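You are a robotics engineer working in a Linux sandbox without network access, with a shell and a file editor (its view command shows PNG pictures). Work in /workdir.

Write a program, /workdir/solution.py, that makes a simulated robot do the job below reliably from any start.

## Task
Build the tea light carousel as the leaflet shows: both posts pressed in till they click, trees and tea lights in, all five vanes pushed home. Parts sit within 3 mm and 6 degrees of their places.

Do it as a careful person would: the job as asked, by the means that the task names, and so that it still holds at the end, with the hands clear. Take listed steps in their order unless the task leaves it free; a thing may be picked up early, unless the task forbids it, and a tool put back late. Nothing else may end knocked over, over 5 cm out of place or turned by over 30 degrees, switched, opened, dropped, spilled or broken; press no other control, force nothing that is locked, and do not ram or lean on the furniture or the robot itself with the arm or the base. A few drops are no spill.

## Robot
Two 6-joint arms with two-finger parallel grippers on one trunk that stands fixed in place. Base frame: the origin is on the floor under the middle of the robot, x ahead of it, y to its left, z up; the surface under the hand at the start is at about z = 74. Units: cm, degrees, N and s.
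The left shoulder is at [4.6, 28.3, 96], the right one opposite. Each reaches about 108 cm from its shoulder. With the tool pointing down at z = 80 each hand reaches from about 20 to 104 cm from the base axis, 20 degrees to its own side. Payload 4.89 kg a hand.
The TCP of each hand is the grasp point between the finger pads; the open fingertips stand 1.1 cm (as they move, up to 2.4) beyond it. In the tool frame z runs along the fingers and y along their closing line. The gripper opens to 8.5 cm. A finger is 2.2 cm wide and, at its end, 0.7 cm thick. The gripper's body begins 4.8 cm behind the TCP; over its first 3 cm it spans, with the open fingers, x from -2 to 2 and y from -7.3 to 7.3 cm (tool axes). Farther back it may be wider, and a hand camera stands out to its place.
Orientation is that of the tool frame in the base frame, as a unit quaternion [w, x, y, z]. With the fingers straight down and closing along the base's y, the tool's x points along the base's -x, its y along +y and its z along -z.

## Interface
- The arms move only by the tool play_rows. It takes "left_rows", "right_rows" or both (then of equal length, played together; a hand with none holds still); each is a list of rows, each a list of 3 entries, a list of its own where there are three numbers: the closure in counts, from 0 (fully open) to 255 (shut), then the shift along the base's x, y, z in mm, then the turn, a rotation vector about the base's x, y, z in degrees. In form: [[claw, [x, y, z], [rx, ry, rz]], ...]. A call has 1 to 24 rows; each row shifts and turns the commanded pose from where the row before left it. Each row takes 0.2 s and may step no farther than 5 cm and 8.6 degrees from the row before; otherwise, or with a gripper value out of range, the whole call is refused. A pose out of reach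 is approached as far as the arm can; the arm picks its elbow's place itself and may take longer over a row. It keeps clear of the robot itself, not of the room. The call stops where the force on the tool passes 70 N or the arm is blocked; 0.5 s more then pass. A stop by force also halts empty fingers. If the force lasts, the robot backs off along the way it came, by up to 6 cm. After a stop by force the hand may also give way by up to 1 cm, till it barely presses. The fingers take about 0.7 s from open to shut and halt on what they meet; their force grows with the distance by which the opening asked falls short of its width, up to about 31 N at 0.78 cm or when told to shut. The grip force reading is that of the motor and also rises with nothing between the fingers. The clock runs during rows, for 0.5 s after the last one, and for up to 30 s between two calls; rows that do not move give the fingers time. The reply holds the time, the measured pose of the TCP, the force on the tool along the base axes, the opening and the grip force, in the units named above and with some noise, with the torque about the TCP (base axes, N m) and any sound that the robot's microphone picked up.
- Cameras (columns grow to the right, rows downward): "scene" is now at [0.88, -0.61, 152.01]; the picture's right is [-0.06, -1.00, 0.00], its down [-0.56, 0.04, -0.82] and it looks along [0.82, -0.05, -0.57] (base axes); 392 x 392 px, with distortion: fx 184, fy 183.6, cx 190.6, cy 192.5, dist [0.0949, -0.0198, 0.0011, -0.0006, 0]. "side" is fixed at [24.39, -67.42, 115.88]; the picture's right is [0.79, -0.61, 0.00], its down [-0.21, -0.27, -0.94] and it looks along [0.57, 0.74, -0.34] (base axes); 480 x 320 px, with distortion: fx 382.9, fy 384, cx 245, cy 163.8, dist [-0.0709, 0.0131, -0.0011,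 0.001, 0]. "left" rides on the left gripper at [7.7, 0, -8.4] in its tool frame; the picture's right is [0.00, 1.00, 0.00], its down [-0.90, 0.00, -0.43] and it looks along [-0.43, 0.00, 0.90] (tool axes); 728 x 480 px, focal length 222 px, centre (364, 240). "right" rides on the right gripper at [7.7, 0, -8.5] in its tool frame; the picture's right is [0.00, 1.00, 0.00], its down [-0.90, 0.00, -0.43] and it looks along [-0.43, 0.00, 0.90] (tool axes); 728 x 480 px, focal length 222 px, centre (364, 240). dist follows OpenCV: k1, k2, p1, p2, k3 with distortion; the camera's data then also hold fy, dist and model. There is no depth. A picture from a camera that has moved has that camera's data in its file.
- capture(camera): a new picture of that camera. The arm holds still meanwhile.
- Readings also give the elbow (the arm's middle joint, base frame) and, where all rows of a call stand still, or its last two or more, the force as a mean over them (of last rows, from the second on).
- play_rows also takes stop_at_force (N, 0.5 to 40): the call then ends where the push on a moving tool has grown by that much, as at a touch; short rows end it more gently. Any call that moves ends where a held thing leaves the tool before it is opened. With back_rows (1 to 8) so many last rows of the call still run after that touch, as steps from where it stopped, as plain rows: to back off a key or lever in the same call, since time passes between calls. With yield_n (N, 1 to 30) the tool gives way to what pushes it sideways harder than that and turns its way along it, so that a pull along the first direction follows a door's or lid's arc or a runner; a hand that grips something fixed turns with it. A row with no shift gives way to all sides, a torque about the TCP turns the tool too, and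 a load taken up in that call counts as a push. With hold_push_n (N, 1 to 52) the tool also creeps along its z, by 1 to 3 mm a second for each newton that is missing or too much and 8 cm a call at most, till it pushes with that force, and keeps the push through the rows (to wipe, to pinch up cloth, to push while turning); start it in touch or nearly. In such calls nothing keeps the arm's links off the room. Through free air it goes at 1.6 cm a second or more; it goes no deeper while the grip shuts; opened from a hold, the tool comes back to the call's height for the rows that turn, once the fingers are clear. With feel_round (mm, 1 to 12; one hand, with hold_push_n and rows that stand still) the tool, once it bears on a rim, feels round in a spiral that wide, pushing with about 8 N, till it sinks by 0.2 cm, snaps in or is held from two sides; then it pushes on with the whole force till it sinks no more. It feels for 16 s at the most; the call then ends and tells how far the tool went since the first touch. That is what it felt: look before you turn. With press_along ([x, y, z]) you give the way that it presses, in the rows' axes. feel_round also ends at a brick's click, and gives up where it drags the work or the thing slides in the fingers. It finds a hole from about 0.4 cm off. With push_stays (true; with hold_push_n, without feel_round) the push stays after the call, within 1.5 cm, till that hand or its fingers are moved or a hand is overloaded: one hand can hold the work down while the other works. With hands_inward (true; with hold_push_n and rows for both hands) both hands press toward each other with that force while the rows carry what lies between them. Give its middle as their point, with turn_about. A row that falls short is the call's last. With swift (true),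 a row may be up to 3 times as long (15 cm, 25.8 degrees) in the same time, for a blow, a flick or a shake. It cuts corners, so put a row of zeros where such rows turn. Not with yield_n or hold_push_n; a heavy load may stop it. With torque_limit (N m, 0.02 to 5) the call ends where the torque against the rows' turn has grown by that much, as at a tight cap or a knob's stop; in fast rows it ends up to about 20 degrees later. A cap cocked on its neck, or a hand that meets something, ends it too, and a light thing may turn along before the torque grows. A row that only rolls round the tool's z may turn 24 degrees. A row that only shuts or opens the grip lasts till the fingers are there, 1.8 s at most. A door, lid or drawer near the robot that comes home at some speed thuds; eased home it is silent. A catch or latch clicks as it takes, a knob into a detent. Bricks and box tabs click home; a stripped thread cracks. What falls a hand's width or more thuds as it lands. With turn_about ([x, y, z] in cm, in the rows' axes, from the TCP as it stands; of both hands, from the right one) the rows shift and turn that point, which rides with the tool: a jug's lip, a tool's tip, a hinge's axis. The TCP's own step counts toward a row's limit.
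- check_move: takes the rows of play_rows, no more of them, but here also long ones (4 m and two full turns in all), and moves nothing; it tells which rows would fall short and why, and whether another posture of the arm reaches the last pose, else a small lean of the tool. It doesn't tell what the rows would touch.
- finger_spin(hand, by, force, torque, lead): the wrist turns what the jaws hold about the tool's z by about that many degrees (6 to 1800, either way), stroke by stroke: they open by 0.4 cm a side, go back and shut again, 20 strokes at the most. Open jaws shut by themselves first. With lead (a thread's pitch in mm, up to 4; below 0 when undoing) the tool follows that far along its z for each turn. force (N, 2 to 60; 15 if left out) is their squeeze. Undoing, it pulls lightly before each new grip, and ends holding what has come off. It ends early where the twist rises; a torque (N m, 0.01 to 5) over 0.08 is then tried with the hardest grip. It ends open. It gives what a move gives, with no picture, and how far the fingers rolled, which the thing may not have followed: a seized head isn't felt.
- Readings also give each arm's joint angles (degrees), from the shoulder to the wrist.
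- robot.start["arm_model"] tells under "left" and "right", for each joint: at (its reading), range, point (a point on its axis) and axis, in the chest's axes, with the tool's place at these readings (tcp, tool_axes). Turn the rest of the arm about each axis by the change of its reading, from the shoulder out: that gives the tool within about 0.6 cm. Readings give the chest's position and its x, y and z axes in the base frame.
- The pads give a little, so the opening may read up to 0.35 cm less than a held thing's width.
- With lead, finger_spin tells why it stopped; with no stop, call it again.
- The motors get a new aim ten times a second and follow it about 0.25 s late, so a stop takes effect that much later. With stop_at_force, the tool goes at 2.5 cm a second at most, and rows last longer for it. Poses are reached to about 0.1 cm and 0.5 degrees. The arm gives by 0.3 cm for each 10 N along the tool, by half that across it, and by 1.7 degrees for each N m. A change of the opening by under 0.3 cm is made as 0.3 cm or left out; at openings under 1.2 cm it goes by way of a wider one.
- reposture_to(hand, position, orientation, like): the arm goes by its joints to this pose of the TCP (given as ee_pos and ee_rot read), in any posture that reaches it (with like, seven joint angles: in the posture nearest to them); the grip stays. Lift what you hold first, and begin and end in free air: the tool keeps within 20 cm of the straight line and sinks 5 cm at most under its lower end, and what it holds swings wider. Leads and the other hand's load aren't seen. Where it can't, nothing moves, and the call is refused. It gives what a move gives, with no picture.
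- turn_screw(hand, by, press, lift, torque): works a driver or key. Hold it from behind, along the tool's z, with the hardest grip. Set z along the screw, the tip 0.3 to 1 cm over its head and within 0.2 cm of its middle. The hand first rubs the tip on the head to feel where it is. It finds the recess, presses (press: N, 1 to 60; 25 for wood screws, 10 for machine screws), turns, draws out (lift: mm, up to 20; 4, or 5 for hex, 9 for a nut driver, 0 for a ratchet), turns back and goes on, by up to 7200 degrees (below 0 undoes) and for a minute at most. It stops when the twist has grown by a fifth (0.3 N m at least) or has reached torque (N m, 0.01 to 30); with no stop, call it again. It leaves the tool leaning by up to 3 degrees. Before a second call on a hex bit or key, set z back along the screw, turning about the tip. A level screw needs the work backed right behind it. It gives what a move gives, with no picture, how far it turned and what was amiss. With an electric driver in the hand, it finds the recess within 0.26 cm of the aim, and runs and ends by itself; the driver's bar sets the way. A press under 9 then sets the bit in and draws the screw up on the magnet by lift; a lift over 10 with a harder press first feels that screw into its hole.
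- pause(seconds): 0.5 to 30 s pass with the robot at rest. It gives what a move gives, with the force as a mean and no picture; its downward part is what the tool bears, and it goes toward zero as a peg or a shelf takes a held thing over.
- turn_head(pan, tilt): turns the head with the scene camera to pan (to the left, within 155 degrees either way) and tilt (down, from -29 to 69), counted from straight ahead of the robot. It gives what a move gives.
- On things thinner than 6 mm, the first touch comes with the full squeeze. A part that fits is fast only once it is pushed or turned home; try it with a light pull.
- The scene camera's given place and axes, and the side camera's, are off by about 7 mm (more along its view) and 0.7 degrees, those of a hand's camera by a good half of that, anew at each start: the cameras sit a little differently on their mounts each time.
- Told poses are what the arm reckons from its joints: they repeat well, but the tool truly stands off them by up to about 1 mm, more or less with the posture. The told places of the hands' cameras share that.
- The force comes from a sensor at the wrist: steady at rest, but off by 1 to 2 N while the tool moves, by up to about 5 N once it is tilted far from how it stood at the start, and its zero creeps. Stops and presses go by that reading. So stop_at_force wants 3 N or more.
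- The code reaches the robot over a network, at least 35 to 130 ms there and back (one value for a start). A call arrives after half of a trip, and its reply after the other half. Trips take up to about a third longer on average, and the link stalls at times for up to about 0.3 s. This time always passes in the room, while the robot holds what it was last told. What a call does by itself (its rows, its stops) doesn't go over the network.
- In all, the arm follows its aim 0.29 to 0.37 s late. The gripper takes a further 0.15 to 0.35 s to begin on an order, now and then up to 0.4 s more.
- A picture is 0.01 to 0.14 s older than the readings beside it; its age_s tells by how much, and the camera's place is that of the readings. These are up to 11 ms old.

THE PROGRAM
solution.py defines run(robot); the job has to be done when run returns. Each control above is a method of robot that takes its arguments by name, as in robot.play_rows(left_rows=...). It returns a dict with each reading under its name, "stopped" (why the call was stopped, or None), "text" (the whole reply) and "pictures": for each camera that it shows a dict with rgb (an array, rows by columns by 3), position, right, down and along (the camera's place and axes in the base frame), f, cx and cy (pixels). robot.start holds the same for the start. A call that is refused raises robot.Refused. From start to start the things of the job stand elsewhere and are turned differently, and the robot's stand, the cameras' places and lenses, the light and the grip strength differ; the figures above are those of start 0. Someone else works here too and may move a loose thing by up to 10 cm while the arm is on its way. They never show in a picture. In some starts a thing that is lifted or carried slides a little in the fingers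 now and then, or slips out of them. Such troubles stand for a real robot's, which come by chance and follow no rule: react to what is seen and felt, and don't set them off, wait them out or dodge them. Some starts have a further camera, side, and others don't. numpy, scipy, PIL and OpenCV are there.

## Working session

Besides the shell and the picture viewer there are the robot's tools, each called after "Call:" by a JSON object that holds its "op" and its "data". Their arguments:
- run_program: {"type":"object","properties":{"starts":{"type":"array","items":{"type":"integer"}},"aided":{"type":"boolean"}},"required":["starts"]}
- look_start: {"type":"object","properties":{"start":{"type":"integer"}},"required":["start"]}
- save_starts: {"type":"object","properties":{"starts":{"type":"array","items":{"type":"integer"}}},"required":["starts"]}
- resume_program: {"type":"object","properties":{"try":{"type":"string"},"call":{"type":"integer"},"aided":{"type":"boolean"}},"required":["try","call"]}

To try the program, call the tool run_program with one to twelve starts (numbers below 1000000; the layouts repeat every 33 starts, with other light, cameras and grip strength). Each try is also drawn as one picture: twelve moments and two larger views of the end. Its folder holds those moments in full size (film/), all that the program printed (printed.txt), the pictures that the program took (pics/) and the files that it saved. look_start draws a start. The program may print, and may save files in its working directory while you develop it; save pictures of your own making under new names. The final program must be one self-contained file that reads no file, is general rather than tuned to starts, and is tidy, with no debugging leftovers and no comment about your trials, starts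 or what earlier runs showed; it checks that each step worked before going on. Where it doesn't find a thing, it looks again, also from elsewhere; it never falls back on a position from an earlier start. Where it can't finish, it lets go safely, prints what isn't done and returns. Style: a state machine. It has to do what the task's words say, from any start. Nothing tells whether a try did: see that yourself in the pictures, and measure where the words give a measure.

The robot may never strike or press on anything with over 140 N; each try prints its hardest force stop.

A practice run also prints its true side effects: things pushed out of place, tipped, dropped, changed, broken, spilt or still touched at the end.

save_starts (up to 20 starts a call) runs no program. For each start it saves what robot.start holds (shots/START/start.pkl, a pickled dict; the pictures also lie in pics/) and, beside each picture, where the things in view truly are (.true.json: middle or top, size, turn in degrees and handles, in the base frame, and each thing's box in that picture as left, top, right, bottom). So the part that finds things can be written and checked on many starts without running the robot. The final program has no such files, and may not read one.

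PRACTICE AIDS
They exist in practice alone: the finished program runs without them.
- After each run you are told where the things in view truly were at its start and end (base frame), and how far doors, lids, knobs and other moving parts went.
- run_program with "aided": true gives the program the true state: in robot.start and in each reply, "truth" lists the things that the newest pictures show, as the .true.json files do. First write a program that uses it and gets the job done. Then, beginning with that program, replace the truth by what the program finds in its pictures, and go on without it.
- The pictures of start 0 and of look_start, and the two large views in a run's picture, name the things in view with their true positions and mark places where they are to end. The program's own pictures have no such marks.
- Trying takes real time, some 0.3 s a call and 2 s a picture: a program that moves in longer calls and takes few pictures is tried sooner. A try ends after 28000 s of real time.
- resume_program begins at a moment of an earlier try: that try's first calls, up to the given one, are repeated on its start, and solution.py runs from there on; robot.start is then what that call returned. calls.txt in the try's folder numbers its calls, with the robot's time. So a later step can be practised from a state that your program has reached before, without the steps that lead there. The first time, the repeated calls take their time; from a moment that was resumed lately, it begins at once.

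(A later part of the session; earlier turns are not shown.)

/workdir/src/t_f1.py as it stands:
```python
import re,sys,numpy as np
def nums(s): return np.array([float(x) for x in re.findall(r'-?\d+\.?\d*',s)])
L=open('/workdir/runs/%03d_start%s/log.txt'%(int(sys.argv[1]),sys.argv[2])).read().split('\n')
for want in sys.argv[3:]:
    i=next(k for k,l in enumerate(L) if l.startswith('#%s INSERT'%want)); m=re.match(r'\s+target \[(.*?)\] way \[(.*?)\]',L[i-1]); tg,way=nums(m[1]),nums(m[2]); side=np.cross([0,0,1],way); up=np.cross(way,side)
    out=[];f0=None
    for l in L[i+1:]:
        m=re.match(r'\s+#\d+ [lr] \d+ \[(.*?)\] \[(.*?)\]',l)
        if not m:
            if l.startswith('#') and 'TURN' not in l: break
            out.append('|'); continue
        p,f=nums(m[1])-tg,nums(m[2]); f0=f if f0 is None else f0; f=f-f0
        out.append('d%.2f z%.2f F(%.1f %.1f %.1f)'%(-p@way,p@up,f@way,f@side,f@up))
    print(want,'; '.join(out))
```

```bash
cd /workdir/src; cat a_head.py; sed -n 1,200p b_shapes.py
```

```text
from enum import Enum, auto
from functools import cached_property
from itertools import islice

import cv2
import numpy as np
from scipy import ndimage
from scipy.optimize import linear_sum_assignment
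from scipy.spatial.transform import Rotation

UP = np.array([0.0, 0.0, 1.0])
HANDS = ("left", "right")


# --------------------------------------------------------------------------- geometry

def unit(v):
    v = np.asarray(v, float)
    return v / np.maximum(np.linalg.norm(v, axis=-1, keepdims=True), 1e-12)


def turn(rotvec_deg):
    """Rotation matrix of a rotation vector in degrees."""
    return cv2.Rodrigues(np.radians(np.asarray(rotvec_deg, float)))[0]


def turn_of(R):
    """Rotation vector, in degrees, of a rotation matrix."""
    return np.degrees(Rotation.from_matrix(R).as_rotvec())


def frame(R=None, p=(0.0, 0.0, 0.0)):
    T = np.eye(4)
    if R is not None:
        T[:3, :3] = R
    T[:3, 3] = p
    return T


def inverse(T):
    return np.linalg.inv(T)


def carry(T, points):
    return np.asarray(points, float) @ T[:3, :3].T + T[:3, 3]


def shifted(T, by):
    T = T.copy()
    T[..., :3, 3] += by
    return T


def apart(A, B):
    """Distance and angle between two poses."""
    return np.linalg.norm(A[:3, 3] - B[:3, 3]), np.linalg.norm(turn_of(A[:3, :3] @ B[:3, :3].T))


def blend(A, B, share):
    R = turn(share * turn_of(B[:3, :3] @ A[:3, :3].T)) @ A[:3, :3]
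    return frame(R, A[:3, 3] + share * (B[:3, 3] - A[:3, 3]))


def line(A, B, step, degrees=4.0):
    """Evenly spaced poses after A up to B."""
    distance, angle = apart(A, B)
    count = int(np.ceil(max(distance / step, angle / degrees, 1e-6)))
    return [blend(A, B, (i + 1) / count) for i in range(count)]


def yawed(deg, p=(0.0, 0.0, 0.0)):
    return frame(turn([0, 0, deg]), p)


def angle_between(a, b):
    return float(np.degrees(np.arccos(np.clip(unit(a) @ unit(b), -1, 1))))


def heading(v):
    return float(np.degrees(np.arctan2(v[1], v[0])))


def wrap(deg, period=360.0):
    return (deg + period / 2) % period - period / 2


def swing(a, b):
    """The shortest rotation that takes direction a to direction b."""
    axis = np.cross(unit(a), unit(b))
    if np.linalg.norm(axis) < 1e-9:
        axis = np.cross(a, [0.3, 0.5, 0.8])
    return turn(unit(axis) * angle_between(a, b))


def tool_turn(yaw, pitch, roll=0.0):
    """Fingers down, leant forward by pitch toward yaw; at roll 0 the camera is underneath."""
    return turn([0, 0, yaw]) @ turn([0, -pitch, 0]) @ np.diag([-1.0, 1.0, -1.0]) @ turn([0, 0, roll])


# --------------------------------------------------------------------------- kinematics

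class Kinematics:
    """Closed-form model of one arm in the posture family in which it starts.

    A posture is (swivel, shoulder, forearm, wrist pitch, wrist yaw, roll) in degrees.
    """

    def __init__(self, start, hand):
        model = start["arm_model"][hand]
        chest = frame(np.array(start["chest axes"]).T, start["chest position"])
        real = [i for i, axis in enumerate(model["axis"]) if np.any(axis)]
        points = carry(chest, np.array(model["point"])[real])
        axes = unit(np.array(model["axis"])[real] @ chest[:3, :3].T)
        tcp = carry(chest, model["tcp"])
        across = unit(axes[1] * [1, 1, 0])
        flat = points - np.outer(points @ across, across)
        wrist = points[4] + axes[4] * ((points[5] - points[4]) @ axes[4])
        self.shoulder = np.array([points[0, 0], points[0, 1], points[1, 2]])
        self.upper = np.linalg.norm(flat[2] - flat[1])
        self.fore = np.linalg.norm(flat[3] - flat[2])
        self.link = np.linalg.norm(wrist - across * (wrist @ across) - flat[3])
        self.offset = (wrist - self.shoulder) @ across
        self.tool = np.linalg.norm(tcp - wrist)

    def solve(self, T):
        """Postures for tool poses T (..., 4, 4), and by how many cm each lies within reach."""
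        z, x = T[..., :3, 2], T[..., :3, 0]
        wrist = T[..., :3, 3] - self.tool * z - self.shoulder
        rho = np.maximum(np.hypot(wrist[..., 0], wrist[..., 1]), 15.0)
        swivel = np.arctan2(wrist[..., 1], wrist[..., 0]) - np.arcsin(self.offset / rho)
        out = np.stack([np.cos(swivel), np.sin(swivel), 0 * swivel], -1)
        across = np.cross(UP, out)
        link = unit(np.cross(z, across))
        end = wrist - self.link * link
        r, h = np.sum(end * out, -1), end[..., 2]
        span = np.hypot(r, h)
        a, b = self.upper, self.fore
        rise = np.arctan2(h, r)
        upper = rise + np.arccos(np.clip((a * a + span ** 2 - b * b) / (2 * a * span), -1, 1))
        fore = rise - np.arccos(np.clip((b * b + span ** 2 - a * a) / (2 * b * span), -1, 1))
        pitch = np.arctan2(link[..., 2], np.sum(link * out, -1))
        lean = np.arcsin(np.clip(np.sum(z * across, -1), -1, 1))
        roll = np.arctan2(np.sum(np.cross(-link, x) * z, -1), np.sum(-link * x, -1))
        q = np.degrees(np.stack([swivel, upper, fore, pitch, lean, roll], -1))
        bend, from_forearm = q[..., 3] - q[..., 2], q[..., 4] * np.sign(self.offset)
        limits = np.minimum.reduce([3 * (174.5 - np.abs(q[..., 5])), 54 + from_forearm, 72 - from_forearm, 155 - bend, bend + 55])
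        return q, np.minimum.reduce([a + b - 0.1 - span, span - 32, limits / 4])

    def place(self, q):
        """Tool poses and the points (elbow, forearm end, wrist elbow, wrist) of postures q (..., 6)."""
        swivel, upper, fore, pitch, lean, roll = np.moveaxis(np.radians(q), -1, 0)[..., None]
        out = np.concatenate([np.cos(swivel), np.sin(swivel), 0 * swivel], -1)
        across = np.cross(UP, out)
        elbow = self.shoulder + self.upper * (np.cos(upper) * out + np.sin(upper) * UP)
        end = elbow + self.fore * (np.cos(fore) * out + np.sin(fore) * UP)
        link = np.cos(pitch) * out + np.sin(pitch) * UP
        corner = end + self.offset * across
        wrist = corner + self.link * link
        z = np.cos(lean) * np.cross(across, link) + np.sin(lean) * across
        x = -np.cos(roll) * link - np.sin(roll) * np.cross(z, link)
        T = np.zeros(np.shape(q)[:-1] + (4, 4))
        T[..., :3, :] = np.stack([x, np.cross(z, x), z, wrist + self.tool * z], -1)
        T[..., 3, 3] = 1
        return T, np.stack([elbow, end, corner, wrist], -2)


# --------------------------------------------------------------------------- shapes

OUTLINE, CREASE, HOLE, PAINT = range(4)
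WOOD, WHITE, RED, GREEN, YELLOW, BROWN, BLUE, DULL, UNSEEN = range(9)


class Shape:
    """A rigid thing: edges that a camera can find, solids that hide them, and blocks to keep clear of.

    Each edge sample holds its point, tangent, the normals of its two faces, the way out of the
    material, and its kind.
    """

    def __init__(self, spacing, is_round=False):
        self.spacing, self.is_round = spacing, is_round
        self.edges = np.zeros((0, 16))
        self.cones = []
        self.lathes = []
        self.prisms = []
        self.blocks = np.zeros((0, 7))
        self.reach = 0.0

    def add(self, points, tangents, normal_a, normal_b, outward, kind):
        columns = np.broadcast_arrays(points, unit(tangents), normal_a, normal_b, unit(outward))
        self.edges = np.vstack([self.edges, np.hstack(columns + (np.full((len(points), 1), kind),))])
        self.reach = max(self.reach, 2 * np.linalg.norm(points, axis=1).max())

    def ring(self, centre, radius, normal_a, normal_b, kind):
        """A level circle; the normals are given as (radial, up)."""
        phi = np.linspace(0, 2 * np.pi, max(24, int(2 * np.pi * radius / self.spacing)), endpoint=False)
        out = np.stack([np.cos(phi), np.sin(phi), 0 * phi], 1)
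        a, b = (n[0] * out + n[1] * UP for n in (normal_a, normal_b))
        self.add(np.asarray(centre) + radius * out, np.cross(UP, out), a, b, -out if kind == HOLE else a + b, kind)
        return self

    def hole(self, centre, radius, facing=1):
        return self.ring(centre, radius, (0, facing), (0, facing), HOLE)

    def line(self, a, b, normal_a, normal_b, outward, kind):
        a, b = np.asarray(a, float), np.asarray(b, float)
        count = max(1, int(round(np.linalg.norm(b - a) / self.spacing)))
        self.add(a + np.outer((np.arange(count) + 0.5) / count, b - a), b - a, normal_a, normal_b, outward, kind)
        return self

    def lathe(self, profile, at=(0.0, 0.0), creases=(), plain=()):
        """A turned solid with the given (radius, height) profile, listed from the bottom up."""
        profile = np.array([(0, profile[0][1])] + list(profile) + [(0, profile[-1][1])], float)
        steps = np.diff(profile, axis=0)
        normals = unit(np.stack([steps[:, 1], -steps[:, 0]], 1))
        for i, (radius, z) in enumerate(profile[1:-1]):
            convex = steps[i, 0] * steps[i + 1, 1] - steps[i, 1] * steps[i + 1, 0] > 0
            if radius > 0.1 and i not in plain and (convex or i in creases):
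                self.ring((*at, z), radius, normals[i], normals[i + 1], CREASE if i in creases else OUTLINE)
        for a, b, normal in zip(profile[:-1], profile[1:], normals):
            if b[1] - a[1] > 0.15:
                count = max(1, int(round(np.linalg.norm(b - a) / self.spacing)))
                for s in (np.arange(count) + 0.5) / count:
                    self.cones.append((*at, *(a + s * (b - a)), *normal))
        self.lathes.append((np.array(at), profile[1:-1, 1] + 1e-6 * np.arange(len(profile) - 2), profile[1:-1, 0]))
        self.reach = max(self.reach, 2 * (np.linalg.norm(profile, axis=1).max() + np.linalg.norm(at)))
        return self

    def prism(self, corners, bottom, top, top_kind=OUTLINE):
        """An upright solid over a polygon that is listed counter-clockwise."""
        corners = np.array(corners, float)
        for a, b in zip(corners, np.roll(corners, -1, 0)):
            side = unit([b[1] - a[1], a[0] - b[0], 0])
            self.line((*a, top), (*b, top), side, UP, side + UP, top_kind)
            self.line((*a, bottom), (*b, bottom), side, -UP, side - UP, OUTLINE)
        self.prisms.append((corners, bottom, top))
        return self

    def block(self, bottom, top, radius=0.0, half=(0.0, 0.0), at=(0.0, 0.0)):
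        """An upright box with rounded corners; with no half sizes, a cylinder."""
        self.blocks = np.vstack([self.blocks, [*at, (bottom + top) / 2, *half, (top - bottom) / 2, radius]])
        return self

    def distance(self, points):
        """Signed distance of points from the blocks."""
        gap = np.abs(points[..., None, :] - self.blocks[:, :3]) - self.blocks[:, 3:6]
        side = np.hypot(np.maximum(gap[..., 0], 0), np.maximum(gap[..., 1], 0)) - self.blocks[:, 6]
        side += np.minimum(np.maximum(gap[..., 0], gap[..., 1]), 0)
        outside = np.hypot(np.maximum(side, 0), np.maximum(gap[..., 2], 0))
        return (outside + np.minimum(np.maximum(side, gap[..., 2]), 0)).min(-1)

    @cached_property
    def balls(self):
        """Balls (x, y, z, radius) that together stand for the blocks."""
        balls = []
        for x, y, z, hx, hy, hz, radius in self.blocks:
            r = min(max(radius, min(hx, hy)), hz, 1.0)
            spans = [np.linspace(-h, h, 1 + int(np.ceil(2 * h / 0.9))) for h in np.maximum([hx + radius - r, hy + radius - r, hz - r], 0)]
            if radius > r:
                phi = np.linspace(0, 2 * np.pi, int(6 * radius) + 4, endpoint=False)
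                spots = [(k * (radius - r) * np.cos(a), k * (radius - r) * np.sin(a)) for a in phi for k in (1, 0.5)[:1 + (radius > 2.2)]]
            else:
                spots = [(a, b) for a in spans[0] for b in spans[1]]
            balls += [(x + a, y + b, z + c, r) for a, b in spots for c in spans[2]]
        return np.array(balls)

    def contains(self, points, skin=0.03):
        x, y, z = np.moveaxis(points, -1, 0)
        inside = np.zeros(x.shape, bool)
        for at, heights, radii in self.lathes:
            level = (z > heights[0] + skin) & (z < heights[-1] - skin)
            inside[level] |= np.hypot(x[level] - at[0], y[level] - at[1]) < np.interp(z[level], heights, radii) - skin
        for corners, bottom, top in self.prisms:
            level = (z > bottom + skin) & (z < top - skin)
            u, v = x[level], y[level]
            odd = np.zeros(u.shape, bool)
            for a, b in zip(corners, np.roll(corners, -1, 0)):
                if a[1] != b[1]:
                    odd ^= ((a[1] > v) != (b[1] > v)) & (u < a[0] + (v - a[1]) * (b[0] - a[0]) / (b[1] - a[1]))
            inside[level] |= odd
        return inside

    def seen_from(self, eye):
        """Points, tangents, outward directions and kinds of the edges in sight of eye."""
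        e = self.edges
        sight = unit(eye - e[:, :3])
        a, b, kind = np.sum(e[:, 6:9] * sight, 1), np.sum(e[:, 9:12] * sight, 1), e[:, 15]
        contour = (a > 0) != (b > 0)
        keep = np.where(kind >= HOLE, a > np.where(kind == HOLE, 0.42, 0.08), contour | ((kind == CREASE) & (np.minimum(a, b) > 0)))
        found = [np.column_stack([e[:, :6], e[:, 12:15], np.where(contour & (kind == CREASE), OUTLINE, kind)])[keep]]
        if self.cones:
            x, y, radius, z, n_out, n_up = np.array(self.cones).T
            cosine = (radius - n_up * (eye[2] - z) / n_out) / np.maximum(np.hypot(eye[0] - x, eye[1] - y), 1e-6)
            for sign in (-1, 1):
                phi = np.arctan2(eye[1] - y, eye[0] - x) + sign * np.arccos(np.clip(cosine, -1, 1))
                c, s = np.cos(phi), np.sin(phi)
                found.append(np.column_stack([x + radius * c, y + radius * s, z, -n_up * c, -n_up * s, n_out,
                                              n_out * c, n_out * s, n_up, 0 * z + OUTLINE])[np.abs(cosine) < 0.95])
        found = np.vstack(found)
        steps = 0.12 * 1.12 ** np.arange(44)
        rays = found[:, None, :3] + steps[steps < self.reach, None] * unit(eye - found[:, :3])[:, None]
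        found = found[~self.contains(rays).any(1)]
        return found[:, :3], found[:, 3:6], found[:, 6:9], found[:, 9].astype(int)


# Sizes of the kit, in cm. A part's origin lies on its axis, at its lowest point unless noted.
MAT_HALF = np.array([16.0, 36.0])
BOARD_RIM = 1.0            # bare wood round the mat
MAT_RISE = 0.87            # the board's mat above the table
RACK_RISE = 1.35           # the brown racks above the mat
BASE_RISE = 2.0            # the base's top above the mat
POST_SPAN, CUP_SPAN, TREE_SPAN = 7.2, 6.9, 2.9
BEARING_TOP, CUP_FLOOR, CUP_RIM = 1.0, 0.15, 0.4
PIN, DISC, BOSS = 0.9, 0.77, 2.27
TREE_PEG, POST_PEG, POST_SHOULDER, POST_LENGTH = 0.7, 1.2, 12.2, 13.4
BRIDGE_THICKNESS = 1.0
SPINDLE_LENGTH, SPINDLE_FOOT = 15.0, 1.81
HUB_RADIUS, HUB_HEIGHT, HUB_BORE = 2.6, 2.0, 1.3
SLOT_HEIGHT, SLOT_SLANT, SLOT_DEPTH = 1.0, 30.0, 1.33
VANE_LENGTH, TAB = 8.2, 1.45
VANE_SAG = frame(turn([0, 2.2, -3.0]), (0, 0.04, 0.03))    # how a vane hangs in the play of its slot


def base_shape():
    """Origin in the middle of the top face; x runs through the cups and y through the post holes."""
    shape = Shape(0.08).lathe([(0.89, 0), (0.89, BEARING_TOP)], creases=(1,)).hole((0, 0, BEARING_TOP), 0.3)
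    shape.block(-BASE_RISE, 0, 9.3).block(0, BEARING_TOP, 0.9)
    for sign in (-1, 1):
        shape.spacing = 0.08
        shape.hole((0, sign * POST_SPAN, 0), 0.485)
        shape.spacing = 0.4
        shape.lathe([(2.09, 0), (2.09, CUP_RIM)], at=(sign * CUP_SPAN, 0)).block(0, CUP_RIM, 2.1, at=(sign * CUP_SPAN, 0))
    return shape


def turntable_shape():
    """Origin in the middle of the disc's underside; x runs through the trees' holes."""
    shape = Shape(0.2).lathe([(0.25, -PIN), (0.25, 0), (4.19, 0), (4.19, DISC - 0.06), (4.13, DISC)], plain=(0,))
    shape.spacing = 0.1
    shape.lathe([(1.075, DISC), (1.075, BOSS)], creases=(0, 1)).hole((0, 0, BOSS), 0.5)
    shape.hole((TREE_SPAN, 0, DISC), 0.385).hole((-TREE_SPAN, 0, DISC), 0.385)
    return shape.block(-PIN, 0, 0.25).block(0, DISC, 4.2).block(DISC, BOSS, 1.08)


def tree_shape():
    shape = Shape(0.1, True).lathe([(0.35, 0), (0.35, TREE_PEG), (1.08, TREE_PEG), (1.08, 1.63), (0.82, 1.92), (0.95, 2.07),
                                    (0.78, 3.0), (0.62, 3.25), (0.67, 3.4), (0.56, 3.95), (0.03, 5.19)])
    return shape.block(0, TREE_PEG, 0.35).block(TREE_PEG, 2.4, 1.08).block(2.4, 4.0, 0.85).block(4.0, 5.2, 0.5)


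def light_shape():
    """The cup mirrors its surroundings, so only its rim and the wax are looked for."""
    shape = Shape(0.12, True).ring((0, 0, 1.5), 1.9, (0, 1), (0, 1), PAINT)
    return shape.block(0, 1.55, 1.9).block(1.55, 2.2, 0.1)


def post_shape():
    shape = Shape(0.15, True).lathe([(0.35, 0), (0.45, 0.12), (0.45, POST_PEG), (0.87, POST_PEG), (0.87, 2.05), (0.6, 2.5),
                                     (0.69, 2.8), (0.69, 11.2), (0.6, 11.4), (0.78, 11.9), (0.78, POST_SHOULDER),
                                     (0.47, POST_SHOULDER), (0.47, 13.1), (0.3, POST_LENGTH)])
    return shape.block(0, POST_LENGTH, 0.47).block(POST_PEG, 2.4, 0.88).block(2.4, POST_SHOULDER, 0.76)


def bridge_shape():
    """x runs along the bar."""
```

```bash
cd /workdir/src; sed -n 200,262p b_shapes.py; python3 t_sw.py 51 19 28 25
```

```text
    """x runs along the bar."""
    shape = Shape(0.2).prism([(-8.7, -1.3), (8.7, -1.3), (8.7, 1.3), (-8.7, 1.3)], 0, BRIDGE_THICKNESS)
    shape.spacing = 0.08
    for x, radius in ((-POST_SPAN, 0.5), (0, 0.58), (POST_SPAN, 0.5)):
        shape.hole((x, 0, BRIDGE_THICKNESS), radius)
    return shape.block(0, BRIDGE_THICKNESS, half=(8.7, 1.3))


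def spindle_shape():
    top = SPINDLE_LENGTH
    return Shape(0.15, True).lathe([(0.38, 0), (0.48, 0.12), (0.48, top - 0.12), (0.38, top)]).block(0, top, 0.5)


END_FOR_END = frame(turn([180, 0, 0]), SPINDLE_LENGTH * UP)


def slot_frame(index):
    """A slot's mouth in the hub's frame: x points outward and z is the normal of the vane that it takes."""
    return yawed(72 * index) @ frame(turn([SLOT_SLANT, 0, 0]), (HUB_RADIUS, 0, SLOT_HEIGHT))


def hub_shape():
    r, h = HUB_RADIUS, HUB_HEIGHT
    shape = Shape(0.16).lathe([(r - 0.09, 0), (r, 0.09), (r, h - 0.09), (r - 0.09, h)]).block(0, h, r)
    corners = np.array([(-0.62, -0.16), (0.62, -0.16), (0.62, 0.16), (-0.62, 0.16)])
    for index in range(5):
        slot = slot_frame(index)
        for a, b in zip(corners, np.roll(corners, -1, 0)):
            count = int(np.linalg.norm(b - a) / 0.07)
            flat = a + np.outer((np.arange(count) + 0.5) / count, b - a)
            points = carry(slot, np.column_stack([0 * flat[:, 0], flat]))
            points -= np.outer(r - np.sqrt(2 * r * r - np.sum(points[:, :2] ** 2, 1)), slot[:3, 0])
            normal = unit(points * [1, 1, 0])
            inward = slot[:3, :3] @ [0, a[1] - b[1], b[0] - a[0]]
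            shape.add(points, np.gradient(points, axis=0), normal, normal, inward, HOLE)
    return shape


def vane_shape():
    """Origin in the middle of the tab's end; x runs along the blade."""
    half = [(0, 0.47), (0.2, 0.6), (TAB, 0.6), (TAB, 0.93), (TAB + 0.25, 1.18), (4.47, 1.8), (7.95, 1.79), (VANE_LENGTH, 1.59)]
    shape = Shape(0.12).prism([(x, -y) for x, y in half] + half[::-1], -0.15, 0.15)
    shape.line((6.6, -1.5, 0.15), (6.6, 1.5, 0.15), UP, UP, (1, 0, 0), PAINT)
    shape.block(-0.15, 0.15, half=(0.75, 0.6), at=(0.75, 0)).block(-0.15, 0.15, half=(0.75, 1.4), at=(2.2, 0))
    return shape.block(-0.15, 0.15, half=(2.62, 1.8), at=(5.58, 0))


SHAPES = {"board": Shape(1.0).block(-MAT_RISE, 0, half=MAT_HALF + BOARD_RIM),
          "base": base_shape(), "turntable": turntable_shape(), "tree": tree_shape(), "light": light_shape(),
          "post": post_shape(), "bridge": bridge_shape(), "spindle": spindle_shape(), "hub": hub_shape(),
          "vane": vane_shape()}


# --------------------------------------------------------------------------- the gripper

PAD_HALF = 1.1


def fingertip(width):
    """How far the fingertips stand beyond the TCP."""
    return np.sqrt(5.75 ** 2 - (width / 2 - 0.57) ** 2) - 3.32


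START 19
  #365 v 0.72 e[-0.1 -0.   0.1] t30.3/30 dy1 | h 0.53 e[ 0.1  0.  -0.1] t0.6/0 dy1 | first z0.03 s-0.00 contact d0.51 | at 11/13 z-0.27 s0.02 d0.56 -> ALIG
  #380 v 0.72 e[-0.  -0.   0.1] t30.3/30 dy1 | h 0.51 e[ 0.1  0.  -0.1] t0.6/2 dy-1 | first z0.43 s0.04 contact d0.25 | at 16/18 z-0.27 s0.04 d0.26 -> ALIG
  #400 v 0.71 e[-0.1 -0.1  0.2] t30.8/30 dy2 | h 0.45 e[ 0.1  0.  -0.1] t0.6/2 dy-1 | first z0.42 s-0.09 contact d0.27 | at 18/20 z-0.30 s-0.07 d0.40 -> ALIG
  #422 v 0.72 e[-0.1 -0.   0.2] t30.2/29 dy2 | h 0.49 e[ 0.1 -0.  -0.1] t0.6/2 dy-2 | first z0.46 s0.18 contact d0.25 | at 18/20 z-0.28 s0.18 d0.38 -> ALIG
  #444 v 0.70 e[-0.1  0.   0.1] t30.6/30 dy2 | h 0.53 e[ 0.1 -0.  -0.1] t0.6/1 dy-2 | first z0.87 s0.05 contact d0.30 | at 12/17 z0.57 s0.02 d1.11 -> TURN
  #560 v 0.71 e[-0.  -0.  -0.1] t34.4/33 dy0 | h 0.68 e[-0.   0.1 -0. ] t4.5/4 dy0 | first z0.09 s0.01 contact d1.72 | at 6/16 z0.07 s0.01 d1.85 -> TURN
  #607 v 0.70 e[ 0.  0. -0.] t35.0/33 dy0 | h 0.55 e[ 0.  0. -0.] t5.1/5 dy1 | first z0.08 s-0.02 contact d0.45 | at 10/12 z-0.19 s-0.02 d0.46 -> ALIG
  #621 v 0.71 e[-0.  0.  0.] t34.8/33 dy0 | h 0.54 e[ 0.1  0.  -0. ] t5.1/5 dy-1 | first z0.52 s0.03 contact d0.16 | at 13/22 z0.12 s0.05 d1.53 -> TURN
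  #674 v 0.69 e[-0.   0.1  0.1] t31.2/30 dy1 | h 0.55 e[ 0.1 -0.  -0. ] t4.7/6 dy1 | first z0.06 s0.04 contact d0.25 | at 9/11 z-0.20 s0.05 d0.30 -> ALIG
  #687 v 0.69 e[-0.  0. -0.] t31.7/31 dy1 | h 0.43 e[ 0.1 -0.  -0. ] t4.7/6 dy-1 | first z0.45 s0.05 contact d0.26 | at 16/18 z-0.26 s0.04 d0.31 -> ALIG
  #707 v 0.70 e[-0.2 -0.   0.2] t31.4/31 dy2 | h 0.40 e[ 0.1 -0.1 -0. ] t4.7/5 dy-3 | first z0.55 s-0.08 contact d0.37 | at 18/20 z-0.28 s-0.09 d0.42 -> ALIG
  #729 v 0.70 e[-0.1 -0.   0.3] t31.4/31 dy3 | h 0.41 e[ 0.1 -0.  -0. ] t4.7/5 dy-2 | first z0.52 s0.10 contact d0.37 | at 18/20 z-0.29 s0.15 d0.45 -> ALIG
  #751 v 0.69 e[-0.2 -0.   0.2] t31.6/32 dy2 | h 0.45 e[ 0.1 -0.  -0. ] t4.7/5 dy-3 | first z0.88 s-0.06 contact d0.37 | at 16/29 z0.42 s0.03 d0.75 -> ALIG
  #782 v 0.73 e[-0.2 -0.   0.1] t31.3/31 dy1 | h 0.50 e[ 0.1  0.  -0. ] t4.7/6 dy-7 | first z0.67 s-0.29 contact d0.20 | at 20/22 z-0.13 s-0.32 d0.38 -> ALIG
  #806 v 0.72 e[-0.2 -0.   0.1] t31.4/31 dy2 | h 0.46 e[ 0.2  0.  -0. ] t4.7/6 dy-2 | first z0.58 s0.28 contact d0.24 | at 19/21 z-0.27 s0.27 d0.30 -> RECO
START 28
  #556 v 0.76 e[-0.   0.1 -0.1] t30.7/29 dy1 | h 0.57 e[-0.   0.1 -0.1] t0.8/0 dy0 | first z0.02 s-0.02 contact d0.27 | at 9/11 z-0.15 s0.04 d0.28 -> ALIG
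  #569 v 0.77 e[-0.1  0.1 -0.1] t30.6/29 dy0 | h 0.59 e[ 0.   0.  -0.1] t0.8/1 dy-1 | first z0.50 s-0.01 contact d0.05 | at 11/18 z0.25 s0.02 d1.33 -> TURN
  #617 v 0.69 e[-0.1  0.1 -0. ] t33.9/33 dy1 | h 0.61 e[ 0.   0.  -0.1] t4.1/4 dy1 | first z0.10 s-0.07 contact d0.38 | at 10/12 z-0.14 s-0.03 d0.43 -> ALIG
  #631 v 0.67 e[-0.2  0.2 -0.1] t34.3/33 dy0 | h 0.61 e[-0.1  0.1 -0.1] t4.1/4 dy0 | first z0.45 s-0.04 contact d0.29 | at 7/18 z0.34 s-0.04 d1.62 -> TURN
  #679 v 0.69 e[-0.1  0.1 -0.1] t33.3/31 dy0 | h 0.74 e[-0.1  0.1 -0.1] t4.3/5 dy1 | first z0.05 s-0.05 contact d0.20 | at 9/11 z-0.20 s0.02 d0.23 -> ALIG
  #692 v 0.69 e[-0.1  0.1 -0. ] t33.7/31 dy0 | h 0.71 e[ 0.   0.1 -0.1] t4.3/5 dy-1 | first z0.43 s-0.02 contact d1.31 | at 7/13 z0.43 s-0.06 d1.31 -> TURN
  #737 v 0.69 e[-0.1  0.1 -0.1] t31.9/32 dy0 | h 0.71 e[-0.   0.1 -0.1] t5.0/5 dy0 | first z0.08 s-0.05 contact d1.55 | at 6/14 z0.04 s-0.05 d1.55 -> TURN
  #782 v 0.74 e[-0.1  0.1 -0.1] t29.1/29 dy0 | h 0.62 e[ 0.   0.1 -0.1] t3.8/4 dy0 | first z0.09 s-0.05 contact d0.13 | at 8/10 z-0.21 s-0.02 d0.14 -> ALIG
  #794 v 0.72 e[-0.   0.1 -0.1] t29.5/29 dy0 | h 0.60 e[ 0.1  0.1 -0.1] t3.8/6 dy-3 | first z0.44 s0.03 contact d0.07 | at 19/22 z-0.12 s0.01 d0.60 -> ALIG
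  #820 v 0.73 e[-0.   0.1 -0.1] t29.5/29 dy0 | h 0.53 e[ 0.1  0.2 -0.1] t3.8/5 dy1 | first z0.57 s-0.15 contact d0.11 | at 16/18 z-0.25 s-0.21 d0.19 -> ALIG
  #840 v 0.74 e[-0.   0.1 -0.1] t29.3/29 dy-1 | h 0.49 e[ 0.   0.2 -0.1] t3.8/3 dy2 | first z0.55 s0.12 contact d0.25 | at 17/23 z-0.14 s0.12 d1.22 -> TURN
START 25
  #415 v 0.75 e[-0. -0. -0.] t30.5/28 dy1 | h 0.61 e[ 0. -0. -0.] t0.6/0 dy0 | first z0.01 s0.01 contact d1.76 | at 6/15 z0.00 s-0.01 d1.76 -> TURN
  #460 v 0.71 e[-0.  0. -0.] t34.3/33 dy0 | h 0.67 e[ 0.1  0.  -0. ] t4.5/4 dy0 | first z0.01 s-0.02 contact d0.58 | at 11/13 z-0.22 s0.01 d0.58 -> ALIG
  #475 v 0.72 e[ 0. -0.  0.] t34.7/33 dy1 | h 0.66 e[ 0.1 -0.1 -0. ] t4.6/4 dy-1 | first z0.40 s-0.03 contact d0.43 | at 11/22 z0.20 s0.00 d1.80 -> TURN
  #526 v 0.73 e[ 0.1  0.  -0.1] t34.4/34 dy0 | h 0.67 e[ 0.1 -0.1 -0.1] t4.8/5 dy0 | first z0.11 s-0.03 contact d1.78 | at 6/15 z0.08 s-0.03 d1.78 -> TURN
  #571 v 0.74 e[ 0.  -0.  -0.1] t32.1/32 dy0 | h 0.65 e[ 0. -0. -0.] t5.2/5 dy0 | first z0.05 s-0.03 contact d1.55 | at 7/14 z0.08 s-0.05 d1.55 -> TURN
  #616 v 0.77 e[ 0.1 -0.1 -0.1] t29.8/29 dy1 | h 0.60 e[ 0. -0. -0.] t5.3/6 dy0 | first z0.03 s-0.07 contact d1.50 | at 7/14 z0.04 s0.01 d1.50 -> TURN
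```

```bash
cd /workdir/src; python3 t_f1.py 51 19 444 560 607 621 674 751; echo; python3 t_f1.py 51 28 569 631 692 794 840
```

```text
444 d-0.24 z0.84 F(0.0 0.0 0.0); d-0.12 z0.85 F(-0.2 0.5 0.5); d0.04 z0.87 F(-0.8 0.6 0.2); d0.18 z0.87 F(-0.2 0.6 0.2); d0.30 z0.89 F(1.7 0.1 0.6); d0.31 z0.85 F(2.9 -0.2 1.1); d0.26 z0.79 F(1.9 0.1 1.2); d0.33 z0.68 F(1.5 0.7 1.3); d0.33 z0.68 F(1.2 0.7 1.2); d0.31 z0.58 F(-0.7 0.2 0.4); d0.46 z0.59 F(-0.1 -0.2 0.6); d0.55 z0.58 F(-0.2 0.2 0.7); d0.68 z0.57 F(-0.0 0.2 0.2); d0.77 z0.56 F(-0.2 0.4 0.2); d0.91 z0.58 F(-0.4 -0.2 -0.1); d0.94 z0.59 F(0.3 -0.7 -0.0); d1.11 z0.60 F(2.5 -0.6 0.6); |; d5.45 z0.23 F(0.6 -0.0 2.3); d6.51 z0.15 F(0.8 0.2 3.0); d6.51 z0.16 F(0.8 -1.1 3.5); d6.62 z0.15 F(0.9 -2.3 3.1); d6.49 z0.19 F(-0.5 1.5 1.0)
560 d-0.29 z0.12 F(0.0 0.0 0.0); d-0.06 z0.10 F(0.0 0.3 0.3); d0.02 z0.09 F(-0.1 -0.0 -0.4); d0.16 z0.08 F(0.1 -0.0 -0.4); d0.28 z0.08 F(0.2 0.0 0.1); d0.52 z0.07 F(0.2 0.5 0.1); d0.61 z0.07 F(0.2 0.6 -0.0); d0.74 z0.04 F(-0.1 0.8 -0.1); d0.87 z0.05 F(-0.1 0.2 0.3); d1.03 z0.05 F(0.2 -0.1 0.6); d1.17 z0.04 F(-0.3 0.3 -0.1); d1.40 z0.03 F(-0.2 0.2 0.2); d1.46 z0.05 F(-0.2 0.6 0.3); d1.58 z0.04 F(-0.2 0.3 1.0); d1.72 z0.07 F(1.1 0.2 0.9); d1.85 z0.09 F(3.5 -0.0 1.1); |; d5.47 z0.20 F(0.5 1.1 -0.0); d8.00 z0.16 F(0.8 1.9 0.5); d8.01 z0.14 F(0.6 2.0 0.8); d8.04 z0.17 F(0.6 1.2 0.8); d8.08 z0.16 F(0.6 1.0 0.5); d8.10 z0.17 F(0.6 -0.8 0.6); d8.06 z0.17 F(0.0 2.0 -0.0)
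607 d-0.23 z0.07 F(0.0 0.0 0.0); d-0.07 z0.09 F(0.3 -0.2 -0.3); d0.06 z0.08 F(0.0 0.2 0.3); d0.20 z0.09 F(0.2 0.2 0.1); d0.27 z0.07 F(-0.1 0.1 -0.3); d0.45 z0.10 F(2.2 -0.5 -0.5); d0.41 z0.02 F(1.8 -0.5 0.0); d0.41 z0.02 F(1.6 -0.5 -0.1); d0.44 z-0.05 F(2.9 -0.5 0.3); d0.41 z-0.13 F(1.6 -0.1 0.6); d0.46 z-0.19 F(2.4 0.5 0.7); d-0.93 z-0.22 F(-0.9 -0.4 -0.2); |
621 d-0.24 z0.48 F(0.0 0.0 0.0); d-0.16 z0.53 F(-0.2 0.3 0.4); d0.03 z0.52 F(0.3 -0.1 0.0); d0.16 z0.50 F(1.3 -0.3 0.2); d0.17 z0.50 F(1.4 -0.3 0.2); d0.16 z0.39 F(0.8 0.1 0.1); d0.21 z0.42 F(1.8 -0.2 0.4); d0.25 z0.35 F(3.1 -0.0 1.5); d0.25 z0.31 F(3.3 -0.2 1.7); d0.25 z0.31 F(3.2 -0.3 1.6); d0.30 z0.10 F(0.5 -0.8 0.3); d0.39 z0.12 F(-0.1 -0.7 0.3); d0.54 z0.12 F(0.2 -0.4 0.2); d0.62 z0.12 F(0.2 -0.4 0.2); d0.73 z0.12 F(-0.1 -0.2 -0.1); d0.85 z0.13 F(-0.2 -0.4 0.0); d0.98 z0.14 F(-0.0 -0.4 0.0); d1.06 z0.13 F(0.0 -0.5 0.0); d1.20 z0.15 F(0.3 -0.7 0.0); d1.37 z0.17 F(0.5 -0.4 0.1); d1.44 z0.19 F(1.0 -0.4 0.1); d1.53 z0.16 F(2.4 -0.5 -0.3); |; d5.06 z0.13 F(0.3 1.4 0.5); d6.77 z0.14 F(1.0 0.7 0.7); d6.83 z0.17 F(0.9 0.8 1.0); d6.86 z0.18 F(0.7 0.4 0.5); d6.86 z0.20 F(1.3 -1.2 0.6); d6.83 z0.26 F(0.5 1.4 0.1)
674 d-0.27 z0.05 F(0.0 0.0 0.0); d-0.19 z0.05 F(-0.5 -0.2 0.1); d0.03 z0.06 F(-0.8 -0.0 -0.5); d0.16 z0.04 F(-0.4 -0.3 0.2); d0.25 z0.08 F(1.4 -0.6 -0.0); d0.29 z-0.03 F(1.7 -0.3 -0.4); d0.30 z-0.04 F(1.6 -0.4 -0.5); d0.28 z-0.14 F(1.2 -0.0 0.4); d0.28 z-0.15 F(1.2 -0.1 0.3); d0.27 z-0.20 F(1.8 -0.4 0.2); d-0.92 z-0.18 F(-1.6 -0.4 -0.4); |
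751 d-0.33 z0.84 F(0.0 0.0 0.0); d-0.19 z0.87 F(0.6 -0.0 -0.3); d-0.05 z0.88 F(-0.0 -0.2 -0.5); d0.14 z0.88 F(-0.1 -0.1 -0.5); d0.25 z0.91 F(0.4 0.1 -0.1); d0.37 z0.95 F(1.6 -0.2 0.1); d0.39 z0.85 F(2.7 -0.3 0.7); d0.36 z0.76 F(2.1 0.1 0.8); d0.36 z0.76 F(1.9 0.1 0.7); d0.37 z0.65 F(1.0 0.4 0.2); d0.44 z0.68 F(2.7 -0.1 0.2); d0.46 z0.63 F(3.0 -0.1 0.5); d0.46 z0.62 F(2.9 -0.1 0.5); d0.50 z0.55 F(3.2 0.4 0.7); d0.45 z0.46 F(3.0 0.5 1.2); d0.56 z0.41 F(0.6 -0.1 0.7); d0.63 z0.42 F(0.7 -0.2 0.2); d0.73 z0.40 F(2.0 0.1 1.2); d0.73 z0.40 F(2.1 0.2 1.3); d0.75 z0.37 F(2.8 -0.3 1.8); d0.74 z0.26 F(3.3 -0.3 2.7); d0.73 z0.23 F(3.5 -0.2 2.4); d0.72 z0.22 F(4.5 0.3 3.7); d0.72 z0.21 F(4.2 -0.2 3.6); d0.73 z0.15 F(4.4 -0.5 4.2); d0.74 z0.13 F(4.4 -0.7 3.9); |; d0.73 z0.06 F(5.0 -0.2 4.4); |; d0.72 z-0.04 F(4.6 -0.5 3.8); d-0.79 z-0.27 F(-0.9 -0.2 -0.4); |

569 d-0.23 z0.49 F(0.0 0.0 0.0); d-0.13 z0.47 F(-0.5 -0.0 -0.2); d0.05 z0.50 F(1.9 -0.2 0.5); d0.02 z0.40 F(1.3 0.0 0.6); d0.04 z0.34 F(1.5 -0.1 0.8); d0.04 z0.33 F(2.1 -0.2 1.3); d0.04 z0.23 F(-0.6 -0.2 0.3); d0.16 z0.23 F(-0.7 -0.0 -0.1); d0.32 z0.24 F(-0.8 0.1 0.1); d0.45 z0.24 F(-0.8 0.2 0.3); d0.55 z0.24 F(-0.5 0.3 0.0); d0.67 z0.25 F(-0.2 0.3 -0.4); d0.75 z0.24 F(-0.5 0.2 -0.1); d0.94 z0.23 F(-0.4 0.0 0.2); d1.04 z0.24 F(-0.7 0.1 0.1); d1.13 z0.22 F(-0.7 0.1 0.0); d1.24 z0.21 F(-0.2 0.0 0.2); d1.33 z0.24 F(1.6 -0.3 0.7); |; d3.79 z0.09 F(-1.6 0.4 0.6); d3.84 z0.14 F(-1.5 0.3 0.8); d3.92 z0.09 F(-1.0 0.3 1.3); d3.99 z0.13 F(-0.5 -0.6 1.3); d3.83 z0.14 F(-1.5 0.3 0.4)
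631 d-0.27 z0.38 F(0.0 0.0 0.0); d-0.13 z0.46 F(-0.4 0.0 0.1); d0.04 z0.45 F(-0.4 0.1 -0.1); d0.23 z0.48 F(0.7 -0.2 0.3); d0.29 z0.50 F(2.4 -0.4 0.7); d0.29 z0.39 F(1.1 -0.4 0.7); d0.46 z0.31 F(0.4 -0.2 0.3); d0.60 z0.34 F(-0.3 -0.2 -0.1); d0.69 z0.34 F(-0.7 -0.5 -0.1); d0.85 z0.32 F(-0.4 -0.7 -0.3); d0.97 z0.31 F(-0.1 -0.5 -0.3); d1.06 z0.31 F(-0.1 -0.6 -0.3); d1.17 z0.30 F(-0.6 -0.6 -0.4); d1.32 z0.30 F(-0.4 -0.3 -0.2); d1.32 z0.30 F(-0.3 -0.3 -0.1); d1.47 z0.30 F(-0.0 -0.4 0.1); d1.56 z0.31 F(0.8 -0.2 0.0); d1.62 z0.32 F(2.2 -0.3 0.4); |; d5.56 z0.23 F(-1.2 0.0 2.3); d6.82 z0.17 F(-1.2 -0.0 1.9); d6.94 z0.16 F(-1.3 0.0 2.4); d6.96 z0.13 F(-1.3 -0.2 3.0); d6.98 z0.15 F(-0.8 -1.3 2.7); d6.87 z0.14 F(-1.8 0.7 2.4)
692 d-0.32 z0.42 F(0.0 0.0 0.0); d-0.15 z0.42 F(-0.2 0.1 0.4); d-0.04 z0.43 F(-0.3 0.1 0.5); d0.10 z0.43 F(0.1 0.2 0.7); d0.25 z0.41 F(-0.2 0.2 0.6); d0.39 z0.44 F(-0.0 0.1 0.5); d0.58 z0.45 F(-0.0 -0.2 0.3); d0.74 z0.43 F(-0.3 -0.0 -0.0); d0.86 z0.44 F(-0.1 -0.1 0.1); d0.93 z0.46 F(0.5 -0.2 0.2); d1.09 z0.42 F(0.2 -0.0 0.2); d1.26 z0.43 F(0.5 -0.3 0.1); d1.31 z0.43 F(2.1 -0.2 0.6); |; d4.50 z0.05 F(-0.7 0.5 4.3); d6.46 z0.13 F(-1.2 0.3 4.3); d6.48 z0.11 F(-1.3 0.3 5.0); d6.50 z0.09 F(-1.1 0.5 4.0); d6.55 z0.11 F(-1.0 -1.8 3.5); d6.43 z0.07 F(-1.5 0.6 1.9)
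794 d-0.33 z0.44 F(0.0 0.0 0.0); d-0.16 z0.44 F(-0.2 0.4 -0.3); d-0.02 z0.43 F(0.2 -0.2 -0.7); d0.07 z0.46 F(1.7 -0.5 -0.5); d0.08 z0.47 F(2.5 -0.5 -0.5); d0.11 z0.32 F(2.6 -0.5 0.1); d0.11 z0.31 F(2.7 -0.5 0.1); d0.10 z0.27 F(2.8 -0.6 0.5); d0.08 z0.22 F(2.9 -0.2 0.8); d0.09 z0.19 F(3.1 -0.3 0.7); d0.11 z0.12 F(3.5 0.1 1.3); d0.11 z0.11 F(3.5 0.1 1.2); d0.20 z-0.06 F(0.0 0.1 0.0); d0.32 z-0.07 F(-0.2 0.2 -0.2); d0.41 z-0.05 F(-0.1 0.3 -0.1); d0.52 z-0.08 F(1.5 0.6 1.1); d0.51 z-0.07 F(0.8 0.4 0.6); d0.57 z-0.11 F(2.8 0.5 1.9); d0.58 z-0.11 F(2.8 0.5 2.0); d0.60 z-0.12 F(3.1 -0.2 2.3); d-0.72 z-0.14 F(-5.1 0.6 3.3); d-0.89 z-0.23 F(-5.0 0.4 4.3); |
840 d-0.26 z0.51 F(0.0 0.0 0.0); d-0.12 z0.53 F(0.1 0.0 -0.0); d-0.01 z0.54 F(0.3 0.3 -0.3); d0.14 z0.54 F(0.5 0.6 0.0); d0.25 z0.51 F(2.4 0.5 0.9); d0.26 z0.50 F(2.6 0.7 1.0); d0.25 z0.41 F(2.6 0.7 0.9); d0.26 z0.36 F(3.1 0.3 1.2); d0.27 z0.34 F(2.9 0.7 1.2); d0.27 z0.31 F(2.9 0.3 1.2); d0.30 z0.20 F(2.5 0.3 1.2); d0.26 z0.11 F(2.0 0.3 1.3); d0.30 z0.05 F(3.2 0.5 1.7); d0.31 z0.05 F(3.2 0.5 1.6); d0.36 z-0.09 F(-0.4 0.2 0.3); d0.46 z-0.06 F(-0.4 0.1 0.4); d0.56 z-0.07 F(0.0 0.1 0.4); d0.68 z-0.14 F(0.2 0.2 0.4); d0.81 z-0.13 F(0.6 0.1 0.4); d0.88 z-0.10 F(0.6 0.2 0.4); d1.05 z-0.08 F(0.4 0.2 0.3); d1.17 z-0.07 F(0.5 0.2 0.4); d1.22 z-0.10 F(1.4 -0.4 1.6); |; d2.15 z-0.37 F(-0.3 -0.3 0.4); d2.22 z-0.35 F(0.0 -0.4 0.2); d2.27 z-0.36 F(0.1 -0.2 0.3); d2.41 z-0.34 F(0.7 0.0 0.2); d2.45 z-0.32 F(1.2 0.8 0.3); d2.18 z-0.37 F(-0.4 -0.2 0.3)
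```

```bash
cd /workdir/runs; for d in 051_start* 048_start1[678]; do echo $d $(grep -o "best hub+[0-9] v\[[0-9, ]*\] s[0-9.]*" $d/log.txt | sed 's/best hub//; s/ v\[.*\] s/:/' | tr '\n' ' '); done; cd ../src; grep -n "def best_fit" -A14 c_view.py d_find.py; grep -n "RECOGNISED =\|CERTAIN =\|^WIDE\|^FINE\|RECOGNISED," *.py | grep -v "^t_\|^x" | head
```

```text
051_start19 +1:0.58 +1:0.55 +1:0.57 +1:0.70 +1:0.70 +2:0.65 +2:0.66 +3:0.70 +3:0.65 +3:0.50 +3:0.40 +3:0.40 +3:0.41
051_start25 +1:0.73 +1:0.73 +2:0.71 +2:0.71 +3:0.74 +3:0.72 +4:0.73 +4:0.70 +5:0.67 +5:0.69 +5:0.76
051_start26 +1:0.73 +1:0.73 +2:0.66 +2:0.69 +2:0.69 +2:0.72 +3:0.71 +3:0.70 +4:0.71 +4:0.69 +5:0.68 +5:0.71 +5:0.77
051_start27
051_start28 +1:0.70 +1:0.73 +2:0.62 +2:0.67 +3:0.71 +3:0.71 +4:0.69 +4:0.69 +5:0.45 +5:0.45
051_start29 +1:0.74 +1:0.76 +2:0.70 +2:0.71 +3:0.73 +3:0.74 +4:0.72 +4:0.71 +5:0.66 +5:0.64 +5:0.70 +5:0.76 +5:0.76
048_start16 +1:0.75 +1:0.73 +2:0.76 +2:0.77 +2:0.73 +3:0.77 +3:0.75 +4:0.75 +4:0.73 +5:0.58 +5:0.58 +5:0.61 +5:0.63 +5:0.68 +5:0.68 +5:0.74
048_start17 +1:0.75 +1:0.75 +2:0.64 +2:0.70 +3:0.77 +3:0.73 +4:0.73 +4:0.67 +5:0.62 +5:0.62 +5:0.62 +5:0.62 +5:0.67 +5:0.69
048_start18 +1:0.76 +1:0.76 +2:0.77 +2:0.74 +3:0.73 +3:0.73 +4:0.75 +4:0.70 +5:0.71 +5:0.69 +5:0.75 +5:0.78
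d_find.py:138:def best_fit(shape, guesses, views, prior, sigmas, others):
d_find.py-139-    return max((fit(shape, guess, views, prior, sigmas, others) for guess in guesses), key=lambda result: result[1])
d_find.py-140-
d_find.py-141-
d_find.py-142-def settle(kind, rough, views, others):
d_find.py-143-    """Fits a roughly known part to the views; gives its pose and the share of its edges that are seen there."""
d_find.py-144-    pose, support = best_fit(SHAPES[kind], likely_poses(kind, rough), views, leeway(0.7, 12.0), WIDE, others)
d_find.py-145-    if kind in LOOKALIKES and support > 0.3:
d_find.py-146-        guesses = [pose @ change for change in LOOKALIKES[kind]]
d_find.py-147-        return best_fit(SHAPES[kind], guesses, views, leeway((0.1, 0.1, 0.5), 2.0, 10.0, pose), WIDE[2:], others)
d_find.py-148-    return pose, support
c_view.py:207:FINE = (2.0, 1.3, 0.9, 0.7)
c_view.py:208:WIDE = (6.0, 4.0, 3.0) + FINE
d_find.py:124:RECOGNISED, CERTAIN = 0.45, 0.62
```

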